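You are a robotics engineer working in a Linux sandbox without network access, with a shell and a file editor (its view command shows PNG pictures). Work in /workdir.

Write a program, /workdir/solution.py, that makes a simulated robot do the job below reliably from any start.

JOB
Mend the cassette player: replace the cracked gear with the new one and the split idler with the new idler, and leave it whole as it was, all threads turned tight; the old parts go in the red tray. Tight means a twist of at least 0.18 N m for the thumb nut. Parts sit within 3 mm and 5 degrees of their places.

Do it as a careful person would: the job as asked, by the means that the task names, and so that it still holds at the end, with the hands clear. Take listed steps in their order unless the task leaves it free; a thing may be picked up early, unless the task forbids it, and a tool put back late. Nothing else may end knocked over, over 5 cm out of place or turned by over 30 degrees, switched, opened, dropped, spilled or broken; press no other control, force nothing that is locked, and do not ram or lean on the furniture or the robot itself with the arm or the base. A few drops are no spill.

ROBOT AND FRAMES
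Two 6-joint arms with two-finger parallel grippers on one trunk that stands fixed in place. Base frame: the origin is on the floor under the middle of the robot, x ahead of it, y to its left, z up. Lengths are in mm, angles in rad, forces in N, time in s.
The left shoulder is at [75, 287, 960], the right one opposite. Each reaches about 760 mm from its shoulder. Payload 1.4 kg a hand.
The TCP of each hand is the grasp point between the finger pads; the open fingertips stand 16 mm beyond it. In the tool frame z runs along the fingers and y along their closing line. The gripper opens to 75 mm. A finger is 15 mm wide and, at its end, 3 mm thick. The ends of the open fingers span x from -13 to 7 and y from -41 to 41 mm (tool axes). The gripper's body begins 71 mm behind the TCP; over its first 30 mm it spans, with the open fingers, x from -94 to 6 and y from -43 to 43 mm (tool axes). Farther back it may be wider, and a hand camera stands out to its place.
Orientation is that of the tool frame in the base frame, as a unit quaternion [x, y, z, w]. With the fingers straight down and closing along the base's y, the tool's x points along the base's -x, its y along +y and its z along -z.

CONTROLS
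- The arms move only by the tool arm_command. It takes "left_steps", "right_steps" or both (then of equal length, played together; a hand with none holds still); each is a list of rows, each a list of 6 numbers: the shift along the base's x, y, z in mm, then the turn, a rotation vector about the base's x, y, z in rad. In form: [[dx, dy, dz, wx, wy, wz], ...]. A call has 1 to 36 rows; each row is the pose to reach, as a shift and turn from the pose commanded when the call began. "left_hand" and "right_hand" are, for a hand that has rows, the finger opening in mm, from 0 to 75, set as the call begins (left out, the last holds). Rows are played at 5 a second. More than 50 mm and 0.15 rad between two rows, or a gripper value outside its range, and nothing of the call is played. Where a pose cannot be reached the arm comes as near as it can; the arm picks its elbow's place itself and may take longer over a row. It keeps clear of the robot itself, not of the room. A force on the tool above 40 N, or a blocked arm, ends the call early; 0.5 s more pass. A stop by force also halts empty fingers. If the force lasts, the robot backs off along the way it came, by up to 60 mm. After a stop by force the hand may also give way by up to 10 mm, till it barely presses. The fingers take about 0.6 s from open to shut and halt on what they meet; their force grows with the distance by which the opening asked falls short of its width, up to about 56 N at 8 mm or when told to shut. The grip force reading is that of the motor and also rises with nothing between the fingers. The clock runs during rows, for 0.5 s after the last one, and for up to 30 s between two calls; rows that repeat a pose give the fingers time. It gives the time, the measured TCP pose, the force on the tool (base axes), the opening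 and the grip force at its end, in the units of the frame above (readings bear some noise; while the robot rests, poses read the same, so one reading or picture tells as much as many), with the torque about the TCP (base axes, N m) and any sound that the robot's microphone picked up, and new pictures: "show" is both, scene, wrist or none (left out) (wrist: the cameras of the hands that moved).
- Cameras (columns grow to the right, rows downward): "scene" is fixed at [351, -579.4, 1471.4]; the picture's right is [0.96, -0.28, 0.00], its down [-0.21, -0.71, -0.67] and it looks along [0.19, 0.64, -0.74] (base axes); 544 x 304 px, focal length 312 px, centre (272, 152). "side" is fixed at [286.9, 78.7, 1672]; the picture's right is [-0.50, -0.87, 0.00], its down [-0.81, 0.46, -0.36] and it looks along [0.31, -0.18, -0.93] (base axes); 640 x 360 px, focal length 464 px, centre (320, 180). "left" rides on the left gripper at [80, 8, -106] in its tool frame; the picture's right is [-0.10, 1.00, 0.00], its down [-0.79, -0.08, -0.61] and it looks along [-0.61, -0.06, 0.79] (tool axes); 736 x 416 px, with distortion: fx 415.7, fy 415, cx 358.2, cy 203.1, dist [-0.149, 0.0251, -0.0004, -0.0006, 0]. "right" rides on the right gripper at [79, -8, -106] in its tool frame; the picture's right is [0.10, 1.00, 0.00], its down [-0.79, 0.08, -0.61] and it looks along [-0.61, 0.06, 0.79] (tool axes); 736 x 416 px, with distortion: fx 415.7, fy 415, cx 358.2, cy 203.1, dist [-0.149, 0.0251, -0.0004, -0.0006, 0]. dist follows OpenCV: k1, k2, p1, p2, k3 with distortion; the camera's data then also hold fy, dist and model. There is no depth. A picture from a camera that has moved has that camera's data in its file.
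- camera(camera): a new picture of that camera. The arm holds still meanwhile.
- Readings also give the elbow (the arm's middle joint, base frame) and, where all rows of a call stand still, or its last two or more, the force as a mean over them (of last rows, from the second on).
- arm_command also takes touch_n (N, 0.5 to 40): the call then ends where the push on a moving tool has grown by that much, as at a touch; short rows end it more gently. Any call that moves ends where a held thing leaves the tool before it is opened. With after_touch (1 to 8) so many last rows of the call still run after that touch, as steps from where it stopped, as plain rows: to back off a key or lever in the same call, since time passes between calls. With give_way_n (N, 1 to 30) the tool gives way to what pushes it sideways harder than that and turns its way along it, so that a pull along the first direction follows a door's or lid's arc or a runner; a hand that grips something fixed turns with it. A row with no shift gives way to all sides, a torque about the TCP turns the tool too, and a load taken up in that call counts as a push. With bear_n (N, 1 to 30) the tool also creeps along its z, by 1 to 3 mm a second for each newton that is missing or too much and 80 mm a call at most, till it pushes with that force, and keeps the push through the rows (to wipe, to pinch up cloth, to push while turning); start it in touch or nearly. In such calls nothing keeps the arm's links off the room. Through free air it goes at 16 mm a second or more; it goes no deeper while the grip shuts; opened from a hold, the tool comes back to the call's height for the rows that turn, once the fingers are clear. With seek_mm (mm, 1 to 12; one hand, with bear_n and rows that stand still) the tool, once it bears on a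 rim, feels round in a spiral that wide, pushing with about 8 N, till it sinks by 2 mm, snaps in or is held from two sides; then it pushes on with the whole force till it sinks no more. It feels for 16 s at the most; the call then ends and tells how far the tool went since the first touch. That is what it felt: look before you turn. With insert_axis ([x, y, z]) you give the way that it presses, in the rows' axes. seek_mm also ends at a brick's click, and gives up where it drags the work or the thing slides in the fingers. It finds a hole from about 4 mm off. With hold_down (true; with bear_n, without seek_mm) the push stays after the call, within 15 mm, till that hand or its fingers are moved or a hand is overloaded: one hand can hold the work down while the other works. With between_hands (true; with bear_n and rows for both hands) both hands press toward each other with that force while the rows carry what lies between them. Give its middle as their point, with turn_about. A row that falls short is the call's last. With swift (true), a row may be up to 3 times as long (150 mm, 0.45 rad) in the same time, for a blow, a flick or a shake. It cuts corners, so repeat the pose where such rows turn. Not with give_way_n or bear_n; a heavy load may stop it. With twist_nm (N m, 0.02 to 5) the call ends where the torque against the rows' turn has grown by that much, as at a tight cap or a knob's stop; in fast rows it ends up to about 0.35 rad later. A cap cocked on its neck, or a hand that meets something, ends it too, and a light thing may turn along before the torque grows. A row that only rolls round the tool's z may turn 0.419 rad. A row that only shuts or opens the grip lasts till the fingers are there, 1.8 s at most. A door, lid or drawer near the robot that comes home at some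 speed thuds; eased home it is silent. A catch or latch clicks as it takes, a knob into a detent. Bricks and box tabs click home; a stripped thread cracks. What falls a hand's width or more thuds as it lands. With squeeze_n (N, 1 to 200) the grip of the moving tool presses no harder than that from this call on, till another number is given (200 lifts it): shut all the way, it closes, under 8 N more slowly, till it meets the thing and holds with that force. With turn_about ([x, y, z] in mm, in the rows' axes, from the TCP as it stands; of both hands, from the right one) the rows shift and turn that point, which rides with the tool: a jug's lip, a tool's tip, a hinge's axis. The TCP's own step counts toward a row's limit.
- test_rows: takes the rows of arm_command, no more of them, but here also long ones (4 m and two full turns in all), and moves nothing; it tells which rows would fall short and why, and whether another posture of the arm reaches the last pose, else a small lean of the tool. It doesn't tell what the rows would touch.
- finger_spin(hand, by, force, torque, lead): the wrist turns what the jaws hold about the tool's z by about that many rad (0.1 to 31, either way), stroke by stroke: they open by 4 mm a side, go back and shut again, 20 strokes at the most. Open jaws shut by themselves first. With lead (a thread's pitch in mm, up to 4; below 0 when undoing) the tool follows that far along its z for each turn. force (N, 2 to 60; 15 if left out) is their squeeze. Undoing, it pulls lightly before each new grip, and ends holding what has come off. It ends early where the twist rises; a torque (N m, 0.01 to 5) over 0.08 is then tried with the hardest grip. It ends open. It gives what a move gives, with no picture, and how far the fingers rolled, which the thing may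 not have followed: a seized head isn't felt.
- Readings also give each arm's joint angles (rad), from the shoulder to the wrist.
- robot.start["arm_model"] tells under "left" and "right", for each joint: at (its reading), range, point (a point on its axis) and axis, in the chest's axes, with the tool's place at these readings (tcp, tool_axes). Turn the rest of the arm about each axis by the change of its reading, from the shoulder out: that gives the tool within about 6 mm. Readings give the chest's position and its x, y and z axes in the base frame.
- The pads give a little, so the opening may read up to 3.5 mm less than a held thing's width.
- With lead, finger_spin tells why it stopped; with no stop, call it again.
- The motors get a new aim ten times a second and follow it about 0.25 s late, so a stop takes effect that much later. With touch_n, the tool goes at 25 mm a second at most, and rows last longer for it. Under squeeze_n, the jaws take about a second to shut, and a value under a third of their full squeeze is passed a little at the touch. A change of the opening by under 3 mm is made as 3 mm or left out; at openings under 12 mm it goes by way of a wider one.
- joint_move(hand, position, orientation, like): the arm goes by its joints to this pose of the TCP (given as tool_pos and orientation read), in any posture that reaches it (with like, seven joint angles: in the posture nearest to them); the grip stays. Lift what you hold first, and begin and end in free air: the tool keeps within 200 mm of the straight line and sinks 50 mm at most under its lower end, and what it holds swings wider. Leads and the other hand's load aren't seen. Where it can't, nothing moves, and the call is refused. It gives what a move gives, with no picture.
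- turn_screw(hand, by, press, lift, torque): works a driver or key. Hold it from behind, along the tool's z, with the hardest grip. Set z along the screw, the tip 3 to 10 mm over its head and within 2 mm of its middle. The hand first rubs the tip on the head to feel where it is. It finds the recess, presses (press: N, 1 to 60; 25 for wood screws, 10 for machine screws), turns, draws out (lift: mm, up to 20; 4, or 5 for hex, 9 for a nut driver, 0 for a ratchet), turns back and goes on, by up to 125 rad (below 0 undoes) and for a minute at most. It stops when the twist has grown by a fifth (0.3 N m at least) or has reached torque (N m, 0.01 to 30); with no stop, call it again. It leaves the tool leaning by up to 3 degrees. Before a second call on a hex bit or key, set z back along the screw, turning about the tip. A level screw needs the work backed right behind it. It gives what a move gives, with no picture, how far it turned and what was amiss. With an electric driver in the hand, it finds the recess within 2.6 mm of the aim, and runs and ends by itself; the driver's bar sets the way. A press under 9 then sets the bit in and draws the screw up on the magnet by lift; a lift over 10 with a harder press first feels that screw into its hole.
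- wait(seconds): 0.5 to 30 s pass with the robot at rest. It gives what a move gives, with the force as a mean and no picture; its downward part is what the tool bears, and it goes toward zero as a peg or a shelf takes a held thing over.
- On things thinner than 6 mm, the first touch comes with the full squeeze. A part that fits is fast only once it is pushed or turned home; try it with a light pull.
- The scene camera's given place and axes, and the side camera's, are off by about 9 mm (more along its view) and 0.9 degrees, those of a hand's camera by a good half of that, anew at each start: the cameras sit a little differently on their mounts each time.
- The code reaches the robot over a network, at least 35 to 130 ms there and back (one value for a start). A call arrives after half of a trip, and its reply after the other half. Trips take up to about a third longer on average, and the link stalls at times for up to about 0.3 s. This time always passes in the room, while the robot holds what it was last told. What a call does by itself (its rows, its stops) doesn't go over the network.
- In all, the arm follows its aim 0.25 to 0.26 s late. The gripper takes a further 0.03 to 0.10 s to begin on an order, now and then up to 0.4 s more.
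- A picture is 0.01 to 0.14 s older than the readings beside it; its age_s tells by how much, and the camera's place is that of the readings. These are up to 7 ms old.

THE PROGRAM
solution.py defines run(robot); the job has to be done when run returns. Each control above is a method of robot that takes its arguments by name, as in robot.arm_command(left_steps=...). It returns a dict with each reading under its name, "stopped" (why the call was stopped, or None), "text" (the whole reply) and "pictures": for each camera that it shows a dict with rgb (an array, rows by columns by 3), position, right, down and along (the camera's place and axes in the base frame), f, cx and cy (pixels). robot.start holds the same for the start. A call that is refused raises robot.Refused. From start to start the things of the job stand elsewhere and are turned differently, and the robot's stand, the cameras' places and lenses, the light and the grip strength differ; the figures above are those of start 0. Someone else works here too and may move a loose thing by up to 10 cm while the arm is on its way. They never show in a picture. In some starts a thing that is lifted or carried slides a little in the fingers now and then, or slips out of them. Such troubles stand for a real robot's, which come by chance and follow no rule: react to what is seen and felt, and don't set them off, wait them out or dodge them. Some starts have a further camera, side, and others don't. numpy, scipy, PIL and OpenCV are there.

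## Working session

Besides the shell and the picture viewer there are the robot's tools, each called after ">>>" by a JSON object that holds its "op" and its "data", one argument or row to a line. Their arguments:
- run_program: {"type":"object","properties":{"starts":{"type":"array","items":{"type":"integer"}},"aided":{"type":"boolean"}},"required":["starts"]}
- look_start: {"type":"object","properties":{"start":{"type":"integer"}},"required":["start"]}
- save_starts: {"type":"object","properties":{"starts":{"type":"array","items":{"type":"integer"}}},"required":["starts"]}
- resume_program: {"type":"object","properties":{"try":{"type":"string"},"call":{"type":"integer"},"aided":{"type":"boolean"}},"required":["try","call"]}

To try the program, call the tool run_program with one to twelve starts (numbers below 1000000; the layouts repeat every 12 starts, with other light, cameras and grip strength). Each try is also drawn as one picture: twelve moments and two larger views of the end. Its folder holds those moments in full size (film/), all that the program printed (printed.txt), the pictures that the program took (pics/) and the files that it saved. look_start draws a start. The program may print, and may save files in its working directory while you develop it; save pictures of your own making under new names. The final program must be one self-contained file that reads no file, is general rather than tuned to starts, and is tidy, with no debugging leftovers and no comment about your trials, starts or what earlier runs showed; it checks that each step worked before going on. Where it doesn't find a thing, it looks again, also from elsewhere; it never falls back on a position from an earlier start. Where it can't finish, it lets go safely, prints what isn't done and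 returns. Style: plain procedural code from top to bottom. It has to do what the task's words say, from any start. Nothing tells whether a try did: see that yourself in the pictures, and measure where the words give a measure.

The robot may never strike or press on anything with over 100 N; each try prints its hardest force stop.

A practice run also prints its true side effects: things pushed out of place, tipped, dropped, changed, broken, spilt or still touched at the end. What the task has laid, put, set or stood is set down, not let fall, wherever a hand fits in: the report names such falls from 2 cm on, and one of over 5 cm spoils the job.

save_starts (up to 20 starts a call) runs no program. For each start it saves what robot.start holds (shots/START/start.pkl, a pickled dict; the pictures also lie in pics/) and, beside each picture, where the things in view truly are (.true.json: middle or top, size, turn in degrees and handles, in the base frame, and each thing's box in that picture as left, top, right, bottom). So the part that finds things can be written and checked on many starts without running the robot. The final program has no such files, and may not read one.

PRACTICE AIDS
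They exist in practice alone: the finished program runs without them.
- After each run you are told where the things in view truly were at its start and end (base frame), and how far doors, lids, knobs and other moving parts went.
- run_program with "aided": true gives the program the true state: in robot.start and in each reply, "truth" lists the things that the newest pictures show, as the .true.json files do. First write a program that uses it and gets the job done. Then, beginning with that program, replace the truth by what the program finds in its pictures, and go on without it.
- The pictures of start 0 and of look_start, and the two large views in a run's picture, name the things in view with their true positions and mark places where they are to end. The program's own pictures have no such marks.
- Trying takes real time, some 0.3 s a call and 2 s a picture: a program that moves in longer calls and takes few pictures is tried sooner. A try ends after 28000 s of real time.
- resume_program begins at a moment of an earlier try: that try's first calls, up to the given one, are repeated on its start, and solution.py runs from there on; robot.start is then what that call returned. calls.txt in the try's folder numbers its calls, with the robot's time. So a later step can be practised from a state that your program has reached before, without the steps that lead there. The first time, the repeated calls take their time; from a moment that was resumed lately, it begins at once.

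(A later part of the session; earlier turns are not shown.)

>>> {"op": "run_program", "data": {
  "starts": [100,101,102,103,104,105,106,107,108,109,110,111]
}}

```text
start 100: the program ran to its end; ended at 1882 s after 1101 calls; force stops 0; side effects: none; picture: runs/048_start100/film.png
truly, at the start (base frame, mm): cassette player middle [485.0, -110.0, 776.0], turned -93.0 degrees; gear middle [499.0, 153.0, 748.0], turned -86.0 degrees; idler middle [545.0, 233.0, 748.0], turned 56.0 degrees; reel wheel middle [492.0, -146.0, 782.0], turned -93.0 degrees; bridge bar middle [492.0, -146.0, 797.0], turned -93.0 degrees; thumb nut middle [496.0, -81.0, 808.0], turned -93.0 degrees; thumb nut middle [488.0, -211.0, 808.0], turned -93.0 degrees; cracked gear middle [472.0, -121.0, 777.0], turned -93.0 degrees; split idler middle [511.0, -168.0, 777.0], turned -93.0 degrees; deck scrap top [572.0, -328.0, 744.0], turned -86.0 degrees; red tray middle [572.0, -328.0, 752.0], turned -86.0 degrees; blue tray middle [563.0, 177.0, 746.0], turned -86.0 degrees
truly, at the end (base frame, mm): cassette player middle [465.0, -117.0, 776.0], turned -92.0 degrees; gear middle [451.0, -128.0, 777.0], turned -3.0 degrees; idler middle [492.0, -174.0, 777.0], turned 130.0 degrees; reel wheel middle [472.0, -153.0, 782.0], turned -92.0 degrees; bridge bar middle [472.0, -153.0, 797.0], turned -92.0 degrees; thumb nut middle [475.0, -88.0, 808.0], turned -59.0 degrees; thumb nut middle [470.0, -218.0, 808.0], turned -98.0 degrees; cracked gear middle [547.0, -327.0, 748.0], turned 25.0 degrees; split idler middle [598.0, -345.0, 748.0], turned -71.0 degrees; deck scrap top [572.0, -329.0, 744.0], turned -86.0 degrees; red tray middle [572.0, -329.0,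 752.0], turned -86.0 degrees; blue tray middle [564.0, 177.0, 746.0], turned -87.0 degrees

start 101: the program ran to its end; ended at 1654 s after 990 calls; force stops 0; side effects: none; picture: runs/048_start101/film.png
truly, at the start (base frame, mm): cassette player middle [474.0, -84.0, 776.0], turned -98.0 degrees; gear middle [412.0, 168.0, 748.0], turned -100.0 degrees; idler middle [470.0, 125.0, 748.0], turned -23.0 degrees; reel wheel middle [478.0, -120.0, 782.0], turned -98.0 degrees; bridge bar middle [478.0, -120.0, 797.0], turned -98.0 degrees; thumb nut middle [487.0, -56.0, 808.0], turned -98.0 degrees; thumb nut middle [469.0, -184.0, 808.0], turned -98.0 degrees; cracked gear middle [460.0, -93.0, 777.0], turned -98.0 degrees; split idler middle [495.0, -143.0, 777.0], turned -98.0 degrees; deck scrap top [544.0, -317.0, 744.0], turned -96.0 degrees; red tray middle [544.0, -317.0, 752.0], turned -96.0 degrees; blue tray middle [480.0, 177.0, 746.0], turned -100.0 degrees
truly, at the end (base frame, mm): cassette player middle [439.0, -90.0, 776.0], turned -98.0 degrees; gear middle [424.0, -100.0, 777.0], turned 7.0 degrees; idler middle [461.0, -149.0, 777.0], turned 84.0 degrees; reel wheel middle [443.0, -127.0, 782.0], turned -98.0 degrees; bridge bar middle [443.0, -126.0, 797.0], turned -98.0 degrees; thumb nut middle [452.0, -62.0, 808.0], turned -60.0 degrees; thumb nut middle [434.0, -191.0, 808.0], turned -67.0 degrees; cracked gear middle [520.0, -313.0, 748.0], turned -51.0 degrees; split idler middle [578.0, -298.0, 748.0], turned 11.0 degrees; deck scrap top [543.0, -317.0, 744.0], turned -96.0 degrees; blue tray middle [481.0, 178.0, 746.0], turned -100.0 degrees; red tray middle [543.0, -317.0, 752.0], turned -96.0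 degrees; orange t-shirt middle [641.0, 433.0, 781.0], its own corners (two of the hem, then the upper outer ends) [[640.0, 422.0, 783.0], [648.0, 426.0, 745.0], [660.0, 493.0, 745.0], [698.0, 390.0, 745.0]], the middle of its top edge [702.0, 438.0, 746.0], 17% lying open; teal tray middle [650.0, 440.0, 746.0], turned -90.0 degrees

start 102: the program ran to its end; ended at 1647 s after 1004 calls; force stops 0; side effects: none; picture: runs/048_start102/film.png
truly, at the start (base frame, mm): cassette player middle [524.0, 76.0, 776.0], turned -53.0 degrees; gear middle [460.0, 315.0, 748.0], turned -90.0 degrees; idler middle [470.0, 384.0, 748.0], turned 94.0 degrees; reel wheel middle [552.0, 53.0, 782.0], turned -53.0 degrees; bridge bar middle [552.0, 53.0, 797.0], turned -53.0 degrees; thumb nut middle [513.0, 105.0, 808.0], turned -53.0 degrees; thumb nut middle [591.0, 1.0, 808.0], turned -53.0 degrees; cracked gear middle [520.0, 59.0, 777.0], turned -53.0 degrees; split idler middle [581.0, 49.0, 777.0], turned -53.0 degrees; deck scrap top [534.0, -183.0, 744.0], turned -85.0 degrees; red tray middle [534.0, -183.0, 752.0], turned -85.0 degrees; blue tray middle [525.0, 335.0, 746.0], turned -90.0 degrees
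truly, at the end (base frame, mm): cassette player middle [513.0, 66.0, 776.0], turned -56.0 degrees; gear middle [509.0, 50.0, 777.0], turned -126.0 degrees; idler middle [568.0, 37.0, 777.0], turned 31.0 degrees; reel wheel middle [540.0, 43.0, 782.0], turned -56.0 degrees; bridge bar middle [540.0, 43.0, 797.0], turned -56.0 degrees; thumb nut middle [504.0, 96.0, 808.0], turned -31.0 degrees; thumb nut middle [576.0, -12.0, 808.0], turned 147.0 degrees; cracked gear middle [516.0, -185.0, 748.0], turned 167.0 degrees; split idler middle [566.0, -155.0, 748.0], turned -7.0 degrees; deck scrap top [533.0, -184.0, 744.0], turned -85.0 degrees; blue tray middle [526.0, 334.0, 746.0], turned -90.0 degrees; red tray middle [533.0, -184.0, 752.0], turned -85.0 degrees; yellow tub middle [660.0, -442.0, 762.0], turned -90.0 degrees

start 103: the program ran to its end; ended at 4030 s after 3708 calls; force stops 1, the hardest at 40 N; side effects: deck body is still touched; deck bridge is still touched; picture: runs/048_start103/film.png
truly, at the start (base frame, mm): cassette player middle [487.0, 50.0, 776.0], turned -96.0 degrees; gear middle [410.0, 265.0, 748.0], turned -90.0 degrees; idler middle [491.0, 288.0, 748.0], turned -20.0 degrees; reel wheel middle [492.0, 14.0, 782.0], turned -96.0 degrees; bridge bar middle [492.0, 14.0, 797.0], turned -96.0 degrees; thumb nut middle [499.0, 79.0, 808.0], turned -96.0 degrees; thumb nut middle [485.0, -51.0, 808.0], turned -96.0 degrees; cracked gear middle [473.0, 40.0, 777.0], turned -96.0 degrees; split idler middle [510.0, -9.0, 777.0], turned -96.0 degrees; deck scrap top [496.0, -219.0, 744.0], turned -95.0 degrees; blue tray middle [475.0, 285.0, 746.0], turned -90.0 degrees; red tray middle [496.0, -219.0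, 752.0], turned -95.0 degrees
truly, at the end (base frame, mm): cassette player middle [485.0, 50.0, 776.0], turned -97.0 degrees; gear middle [404.0, 260.0, 748.0], turned -90.0 degrees; idler middle [485.0, 283.0, 748.0], turned -19.0 degrees; reel wheel middle [490.0, 14.0, 782.0], turned -97.0 degrees; bridge bar middle [580.0, 107.0, 776.0], turned -92.0 degrees; thumb nut middle [516.0, 265.0, 751.0], turned -169.0 degrees; thumb nut middle [577.0, -327.0, 747.0], turned 27.0 degrees; cracked gear middle [471.0, 41.0, 777.0], turned -97.0 degrees; split idler middle [507.0, -8.0, 777.0], turned -97.0 degrees; deck scrap top [496.0, -219.0, 744.0], turned -95.0 degrees; blue tray middle [469.0, 280.0, 746.0], turned -90.0 degrees; leaflet middle [798.0, 86.0, 873.0], turned -86.0 degrees; red tray middle [496.0, -219.0, 752.0], turned -95.0 degrees; orange t-shirt middle [591.0, 533.0, 781.0], its own corners (two of the hem, then the upper outer ends) [[590.0, 522.0, 783.0], [598.0, 526.0, 745.0], [610.0, 593.0, 745.0], [648.0, 490.0, 745.0]], the middle of its top edge [652.0, 538.0, 746.0], 17% lying open; yellow tub middle [610.0, -492.0, 762.0], turned -90.0 degrees; teal tray middle [600.0, 540.0, 746.0], turned -90.0 degrees
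Stopped: the way was again and again not as expected. Not done: take off the bridge bar; take off the reel wheel; put the cracked gear in the red tray; fit the new gear; put the split idler in the red tray; fit the new idler; put back the reel wheel; put back the bridge bar; screw the outer thumb nut on tight; screw the inner thumb nut on tight; check the cracked gear in the red tray; check the split idler in the red tray; move the player back.

start 104: the program ran to its end; ended at 1561 s after 946 calls; force stops 0; side effects: none; picture: runs/048_start104/film.png
truly, at the start (base frame, mm): cassette player middle [491.0, 78.0, 776.0], turned -66.0 degrees; gear middle [360.0, 315.0, 748.0], turned -90.0 degrees; idler middle [396.0, 384.0, 748.0], turned -34.0 degrees; reel wheel middle [513.0, 50.0, 782.0], turned -66.0 degrees; bridge bar middle [513.0, 50.0, 797.0], turned -66.0 degrees; thumb nut middle [487.0, 109.0, 808.0], turned -66.0 degrees; thumb nut middle [540.0, -9.0, 808.0], turned -66.0 degrees; cracked gear middle [483.0, 63.0, 777.0], turned -66.0 degrees; split idler middle [540.0, 40.0, 777.0], turned -66.0 degrees; deck scrap top [421.0, -158.0, 744.0], turned -84.0 degrees; red tray middle [421.0, -158.0, 752.0], turned -84.0 degrees; blue tray middle [425.0, 335.0, 746.0], turned -90.0 degrees
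truly, at the end (base frame, mm): cassette player middle [462.0, 72.0, 776.0], turned -66.0 degrees; gear middle [455.0, 56.0, 777.0], turned -129.0 degrees; idler middle [512.0, 33.0, 777.0], turned 65.0 degrees; reel wheel middle [485.0, 44.0, 782.0], turned -68.0 degrees; bridge bar middle [485.0, 45.0, 797.0], turned -66.0 degrees; thumb nut middle [458.0, 103.0, 808.0], turned -33.0 degrees; thumb nut middle [511.0, -16.0, 808.0], turned -57.0 degrees; cracked gear middle [434.0, -155.0, 748.0], turned -10.0 degrees; split idler middle [387.0, -180.0, 748.0], turned -64.0 degrees; deck scrap top [422.0, -158.0, 744.0], turned -84.0 degrees; blue tray middle [425.0, 335.0, 746.0], turned -90.0 degrees; red tray middle [422.0, -158.0, 752.0], turned -84.0 degrees; yellow tub middle [560.0, -442.0, 762.0], turned -90.0 degrees; orange t-shirt middle [541.0, 583.0, 781.0], its own corners (two of the hem, then the upper outer ends) [[540.0, 572.0, 783.0], [548.0, 576.0, 745.0], [560.0, 643.0, 745.0], [598.0, 540.0, 745.0]], the middle of its top edge [602.0, 588.0, 746.0], 17% lying open; teal tray middle [550.0, 590.0, 746.0], turned -90.0 degrees

start 105: the program ran to its end; ended at 1866 s after 1101 calls; force stops 0; side effects: none; picture: runs/048_start105/film.png
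truly, at the start (base frame, mm): cassette player middle [514.0, -93.0, 776.0], turned -106.0 degrees; gear middle [510.0, 165.0, 748.0], turned -90.0 degrees; idler middle [529.0, 235.0, 748.0], turned 130.0 degrees; reel wheel middle [513.0, -129.0, 782.0], turned -106.0 degrees; bridge bar middle [513.0, -129.0, 797.0], turned -106.0 degrees; thumb nut middle [530.0, -66.0, 808.0], turned -106.0 degrees; thumb nut middle [495.0, -191.0, 808.0], turned -106.0 degrees; cracked gear middle [498.0, -100.0, 777.0], turned -106.0 degrees; split idler middle [527.0, -154.0, 777.0], turned -106.0 degrees; deck scrap top [604.0, -331.0, 744.0], turned -79.0 degrees; red tray middle [604.0, -331.0, 752.0], turned -79.0 degrees; blue tray middle [575.0, 185.0, 746.0], turned -90.0 degrees
truly, at the end (base frame, mm): cassette player middle [516.0, -101.0, 776.0], turned -103.0 degrees; gear middle [502.0, -108.0, 777.0], turned -177.0 degrees; idler middle [533.0, -162.0, 777.0], turned 78.0 degrees; reel wheel middle [517.0, -137.0, 782.0], turned -102.0 degrees; bridge bar middle [517.0, -138.0, 797.0], turned -103.0 degrees; thumb nut middle [532.0, -74.0, 808.0], turned 81.0 degrees; thumb nut middle [503.0, -200.0, 808.0], turned -70.0 degrees; cracked gear middle [572.0, -329.0, 748.0], turned 170.0 degrees; split idler middle [622.0, -301.0, 748.0], turned -26.0 degrees; deck scrap top [604.0, -330.0, 744.0], turned -79.0 degrees; red tray middle [604.0, -330.0, 752.0], turned -79.0 degrees; blue tray middle [575.0, 184.0, 746.0], turned -90.0 degrees; orange t-shirt middle [691.0, 433.0, 781.0], its own corners (two of the hem, then the upper outer ends) [[690.0, 422.0, 783.0], [698.0, 426.0, 745.0], [710.0, 492.0, 745.0], [748.0, 390.0, 745.0]], the middle of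 its top edge [752.0, 438.0, 746.0], 17% lying open

start 106: the program ran to its end; ended at 1638 s after 967 calls; force stops 0; side effects: none; picture: runs/048_start106/film.png
truly, at the start (base frame, mm): cassette player middle [461.0, -96.0, 776.0], turned -94.0 degrees; gear middle [457.0, 150.0, 748.0], turned -88.0 degrees; idler middle [558.0, 154.0, 748.0], turned -137.0 degrees; reel wheel middle [468.0, -131.0, 782.0], turned -94.0 degrees; bridge bar middle [468.0, -131.0, 797.0], turned -94.0 degrees; thumb nut middle [472.0, -66.0, 808.0], turned -94.0 degrees; thumb nut middle [463.0, -196.0, 808.0], turned -94.0 degrees; cracked gear middle [447.0, -106.0, 777.0], turned -94.0 degrees; split idler middle [487.0, -153.0, 777.0], turned -94.0 degrees; deck scrap top [526.0, -333.0, 744.0], turned -93.0 degrees; red tray middle [526.0, -333.0, 752.0], turned -93.0 degrees; blue tray middle [521.0, 173.0, 746.0], turned -88.0 degrees
truly, at the end (base frame, mm): cassette player middle [448.0, -95.0, 776.0], turned -93.0 degrees; gear middle [435.0, -105.0, 777.0], turned -152.0 degrees; idler middle [474.0, -152.0, 777.0], turned -147.0 degrees; reel wheel middle [455.0, -130.0, 782.0], turned -101.0 degrees; bridge bar middle [455.0, -130.0, 797.0], turned -94.0 degrees; thumb nut middle [459.0, -65.0, 808.0], turned 119.0 degrees; thumb nut middle [451.0, -195.0, 808.0], turned 107.0 degrees; cracked gear middle [503.0, -328.0, 748.0], turned -176.0 degrees; split idler middle [554.0, -356.0, 748.0], turned 163.0 degrees; deck scrap top [526.0, -333.0, 744.0], turned -93.0 degrees; red tray middle [526.0, -333.0, 752.0], turned -93.0 degrees; blue tray middle [522.0, 174.0, 746.0], turned -88.0 degrees; orange t-shirt middle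 [641.0, 433.0, 781.0], its own corners (two of the hem, then the upper outer ends) [[640.0, 422.0, 783.0], [648.0, 426.0, 745.0], [660.0, 493.0, 745.0], [698.0, 390.0, 745.0]], the middle of its top edge [702.0, 438.0, 746.0], 17% lying open

start 107: the program ran to its end; ended at 1663 s after 1003 calls; force stops 0; side effects: none; picture: runs/048_start107/film.png
truly, at the start (base frame, mm): cassette player middle [464.0, -104.0, 776.0], turned -88.0 degrees; gear middle [410.0, 160.0, 748.0], turned -96.0 degrees; idler middle [529.0, 191.0, 748.0], turned 59.0 degrees; reel wheel middle [474.0, -138.0, 782.0], turned -88.0 degrees; bridge bar middle [474.0, -138.0, 797.0], turned -88.0 degrees; thumb nut middle [471.0, -73.0, 808.0], turned -88.0 degrees; thumb nut middle [477.0, -203.0, 808.0], turned -88.0 degrees; cracked gear middle [451.0, -115.0, 777.0], turned -88.0 degrees; split idler middle [495.0, -158.0, 777.0], turned -88.0 degrees; deck scrap top [475.0, -325.0, 744.0], turned -90.0 degrees; red tray middle [475.0, -325.0, 752.0], turned -90.0 degrees; blue tray middle [476.0, 174.0, 746.0], turned -96.0 degrees
truly, at the end (base frame, mm): cassette player middle [464.0, -104.0, 776.0], turned -88.0 degrees; gear middle [451.0, -115.0, 777.0], turned 113.0 degrees; idler middle [496.0, -158.0, 777.0], turned 123.0 degrees; reel wheel middle [474.0, -139.0, 782.0], turned -79.0 degrees; bridge bar middle [474.0, -138.0, 797.0], turned -88.0 degrees; thumb nut middle [471.0, -74.0, 808.0], turned -74.0 degrees; thumb nut middle [477.0, -204.0, 808.0], turned -51.0 degrees; cracked gear middle [477.0, -323.0, 748.0], turned -178.0 degrees; split idler middle [429.0, -298.0, 748.0], turned -131.0 degrees; deck scrap top [474.0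, -326.0, 744.0], turned -90.0 degrees; red tray middle [474.0, -326.0, 752.0], turned -90.0 degrees; blue tray middle [477.0, 173.0, 746.0], turned -96.0 degrees; orange t-shirt middle [591.0, 433.0, 781.0], its own corners (two of the hem, then the upper outer ends) [[590.0, 422.0, 783.0], [598.0, 426.0, 745.0], [610.0, 493.0, 745.0], [648.0, 390.0, 745.0]], the middle of its top edge [652.0, 438.0, 746.0], 17% lying open; teal tray middle [600.0, 440.0, 746.0], turned -90.0 degrees

start 108: the program ran to its end; ended at 1643 s after 993 calls; force stops 0; side effects: none; picture: runs/048_start108/film.png
truly, at the start (base frame, mm): cassette player middle [487.0, -31.0, 776.0], turned -109.0 degrees; gear middle [460.0, 215.0, 748.0], turned -90.0 degrees; idler middle [572.0, 236.0, 748.0], turned 14.0 degrees; reel wheel middle [484.0, -67.0, 782.0], turned -109.0 degrees; bridge bar middle [484.0, -67.0, 797.0], turned -109.0 degrees; thumb nut middle [505.0, -6.0, 808.0], turned -109.0 degrees; thumb nut middle [463.0, -129.0, 808.0], turned -109.0 degrees; cracked gear middle [471.0, -37.0, 777.0], turned -109.0 degrees; split idler middle [497.0, -93.0, 777.0], turned -109.0 degrees; deck scrap top [526.0, -260.0, 744.0], turned -93.0 degrees; red tray middle [526.0, -260.0, 752.0], turned -93.0 degrees; blue tray middle [525.0, 235.0, 746.0], turned -90.0 degrees
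truly, at the end (base frame, mm): cassette player middle [470.0, -20.0, 776.0], turned -106.0 degrees; gear middle [454.0, -27.0, 777.0], turned -156.0 degrees; idler middle [482.0, -81.0, 777.0], turned -24.0 degrees; reel wheel middle [469.0, -56.0, 782.0], turned -107.0 degrees; bridge bar middle [469.0, -56.0, 797.0], turned -106.0 degrees; thumb nut middle [487.0, 6.0, 808.0], turned 131.0 degrees; thumb nut middle [450.0, -119.0, 808.0], turned -69.0 degrees; cracked gear middle [507.0, -260.0, 748.0], turned -158.0 degrees; split idler middle [560.0, -239.0, 748.0], turned 14.0 degrees; deck scrap top [526.0, -261.0, 744.0], turned -93.0 degrees; red tray middle [526.0, -261.0, 752.0], turned -93.0 degrees; blue tray middle [525.0, 235.0, 746.0], turned -90.0 degrees; orange t-shirt middle [641.0, 483.0, 781.0], its own corners (two of the hem, then the upper outer ends) [[640.0, 472.0, 783.0], [648.0, 476.0, 745.0], [660.0, 543.0, 745.0], [698.0, 440.0, 745.0]], the middle of its top edge [702.0, 488.0, 746.0], 17% lying open

start 109: the program ran to its end; ended at 1707 s after 1020 calls; force stops 0; side effects: none; picture: runs/048_start109/film.png
truly, at the start (base frame, mm): cassette player middle [538.0, -99.0, 776.0], turned -146.0 degrees; gear middle [410.0, 154.0, 748.0], turned -90.0 degrees; idler middle [533.0, 231.0, 748.0], turned -61.0 degrees; reel wheel middle [515.0, -127.0, 782.0], turned -146.0 degrees; bridge bar middle [515.0, -127.0, 797.0], turned -146.0 degrees; thumb nut middle [568.0, -90.0, 808.0], turned -146.0 degrees; thumb nut middle [461.0, -163.0, 808.0], turned -146.0 degrees; cracked gear middle [522.0, -95.0, 777.0], turned -146.0 degrees; split idler middle [509.0, -155.0, 777.0], turned -146.0 degrees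; deck scrap top [471.0, -333.0, 744.0], turned -100.0 degrees; red tray middle [471.0, -333.0, 752.0], turned -100.0 degrees; blue tray middle [475.0, 174.0, 746.0], turned -90.0 degrees
truly, at the end (base frame, mm): cassette player middle [515.0, -99.0, 776.0], turned -146.0 degrees; gear middle [498.0, -94.0, 777.0], turned 174.0 degrees; idler middle [485.0, -154.0, 777.0], turned -32.0 degrees; reel wheel middle [491.0, -126.0, 782.0], turned -42.0 degrees; bridge bar middle [491.0, -127.0, 797.0], turned -146.0 degrees; thumb nut middle [545.0, -89.0, 808.0], turned -110.0 degrees; thumb nut middle [437.0, -163.0, 808.0], turned -112.0 degrees; cracked gear middle [454.0, -328.0, 748.0], turned -171.0 degrees; split idler middle [508.0, -316.0, 748.0], turned 154.0 degrees; deck scrap top [471.0, -333.0, 744.0], turned -100.0 degrees; red tray middle [471.0, -333.0, 752.0], turned -100.0 degrees; blue tray middle [474.0, 173.0, 746.0], turned -90.0 degrees; orange t-shirt middle [591.0, 433.0, 781.0], its own corners (two of the hem, then the upper outer ends) [[590.0, 422.0, 783.0], [598.0, 426.0, 745.0], [610.0, 493.0, 745.0], [648.0, 390.0, 745.0]], the middle of its top edge [652.0, 438.0, 746.0], 17% lying open; teal tray middle [600.0, 440.0, 746.0], turned -90.0 degrees

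start 110: the program ran to its end; ended at 1716 s after 1050 calls; force stops 0; side effects: none; picture: runs/048_start110/film.png
truly, at the start (base frame, mm): cassette player middle [473.0, -35.0, 776.0], turned -70.0 degrees; gear middle [460.0, 215.0, 748.0], turned -90.0 degrees; idler middle [572.0, 262.0, 748.0], turned 106.0 degrees; reel wheel middle [493.0, -65.0, 782.0], turned -70.0 degrees; bridge bar middle [493.0, -65.0, 797.0], turned -70.0 degrees; thumb nut middle [471.0, -4.0, 808.0], turned -70.0 degrees; thumb nut middle [516.0, -126.0, 808.0], turned -70.0 degrees; cracked gear middle [464.0, -50.0, 777.0], turned -70.0 degrees; split idler middle [519.0, -77.0, 777.0], turned -70.0 degrees; deck scrap top [531.0, -281.0, 744.0], turned -86.0 degrees; blue tray middle [525.0, 235.0, 746.0], turned -90.0 degrees; red tray middle [531.0, -281.0, 752.0], turned -86.0 degrees
truly, at the end (base frame, mm): cassette player middle [459.0, -51.0, 776.0], turned -70.0 degrees; gear middle [451.0, -65.0, 777.0], turned 120.0 degrees; idler middle [506.0, -93.0, 777.0], turned 61.0 degrees; reel wheel middle [479.0, -81.0, 782.0], turned 74.0 degrees; bridge bar middle [480.0, -81.0, 797.0], turned -70.0 degrees; thumb nut middle [457.0, -19.0, 808.0], turned -28.0 degrees; thumb nut middle [502.0, -142.0, 808.0], turned -43.0 degrees; cracked gear middle [516.0, -279.0, 748.0], turned -31.0 degrees; split idler middle [569.0, -299.0, 748.0], turned -62.0 degrees; deck scrap top [531.0, -281.0, 744.0], turned -86.0 degrees; blue tray middle [525.0, 235.0, 746.0], turned -90.0 degrees; red tray middle [531.0, -281.0, 752.0], turned -86.0 degrees; orange t-shirt middle [641.0, 483.0, 781.0], its own corners (two of the hem, then the upper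 outer ends) [[640.0, 472.0, 783.0], [648.0, 476.0, 745.0], [660.0, 543.0, 745.0], [698.0, 440.0, 745.0]], the middle of its top edge [702.0, 488.0, 746.0], 17% lying open

start 111: the program ran to its end; ended at 1671 s after 1016 calls; force stops 0; side effects: none; picture: runs/048_start111/film.png
truly, at the start (base frame, mm): cassette player middle [474.0, -36.0, 776.0], turned -75.0 degrees; gear middle [294.0, 203.0, 748.0], turned -85.0 degrees; idler middle [408.0, 216.0, 748.0], turned -136.0 degrees; reel wheel middle [492.0, -68.0, 782.0], turned -75.0 degrees; bridge bar middle [492.0, -68.0, 797.0], turned -75.0 degrees; thumb nut middle [475.0, -5.0, 808.0], turned -75.0 degrees; thumb nut middle [508.0, -131.0, 808.0], turned -75.0 degrees; cracked gear middle [464.0, -50.0, 777.0], turned -75.0 degrees; split idler middle [517.0, -83.0, 777.0], turned -75.0 degrees; deck scrap top [383.0, -267.0, 744.0], turned -93.0 degrees; red tray middle [383.0, -267.0, 752.0], turned -93.0 degrees; blue tray middle [357.0, 228.0, 746.0], turned -85.0 degrees
truly, at the end (base frame, mm): cassette player middle [448.0, -40.0, 776.0], turned -75.0 degrees; gear middle [439.0, -54.0, 777.0], turned -119.0 degrees; idler middle [491.0, -86.0, 777.0], turned 95.0 degrees; reel wheel middle [466.0, -71.0, 782.0], turned -75.0 degrees; bridge bar middle [467.0, -71.0, 797.0], turned -75.0 degrees; thumb nut middle [449.0, -9.0, 808.0], turned -73.0 degrees; thumb nut middle [483.0, -134.0, 808.0], turned -41.0 degrees; cracked gear middle [373.0, -267.0, 748.0], turned -27.0 degrees; split idler middle [424.0, -248.0, 748.0], turned -96.0 degrees; deck scrap top [383.0, -268.0, 744.0], turned -93.0 degrees; red tray middle [383.0, -268.0, 752.0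], turned -93.0 degrees; blue tray middle [358.0, 228.0, 746.0], turned -85.0 degrees; orange t-shirt middle [491.0, 483.0, 781.0], its own corners (two of the hem, then the upper outer ends) [[490.0, 472.0, 783.0], [498.0, 476.0, 745.0], [510.0, 543.0, 745.0], [548.0, 441.0, 745.0]], the middle of its top edge [552.0, 488.0, 746.0], 17% lying open; teal tray middle [500.0, 490.0, 746.0], turned -90.0 degrees; yellow tub middle [510.0, -542.0, 762.0], turned -90.0 degrees
```

```bash
cd /workdir; ls runs | tail -20; ls runs/048_start103; cat runs/048_start103/printed.txt | head -50; md5sum solution.py final_048.py
```

```text
040_start30
041_start30
042_start30
043_start30
044_start30
045_start19
046_start24
047_start24
048_start100
048_start101
048_start102
048_start103
048_start104
048_start105
048_start106
048_start107
048_start108
048_start109
048_start110
048_start111
calls.txt
film
film.png
pics
printed.txt
solution.py
Stopped: the way was again and again not as expected. Not done: take off the bridge bar; take off the reel wheel; put the cracked gear in the red tray; fit the new gear; put the split idler in the red tray; fit the new idler; put back the reel wheel; put back the bridge bar; screw the outer thumb nut on tight; screw the inner thumb nut on tight; check the cracked gear in the red tray; check the split idler in the red tray; move the player back.
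c787e6751956da426bb736265dfbba96  solution.py
c787e6751956da426bb736265dfbba96  final_048.py
```

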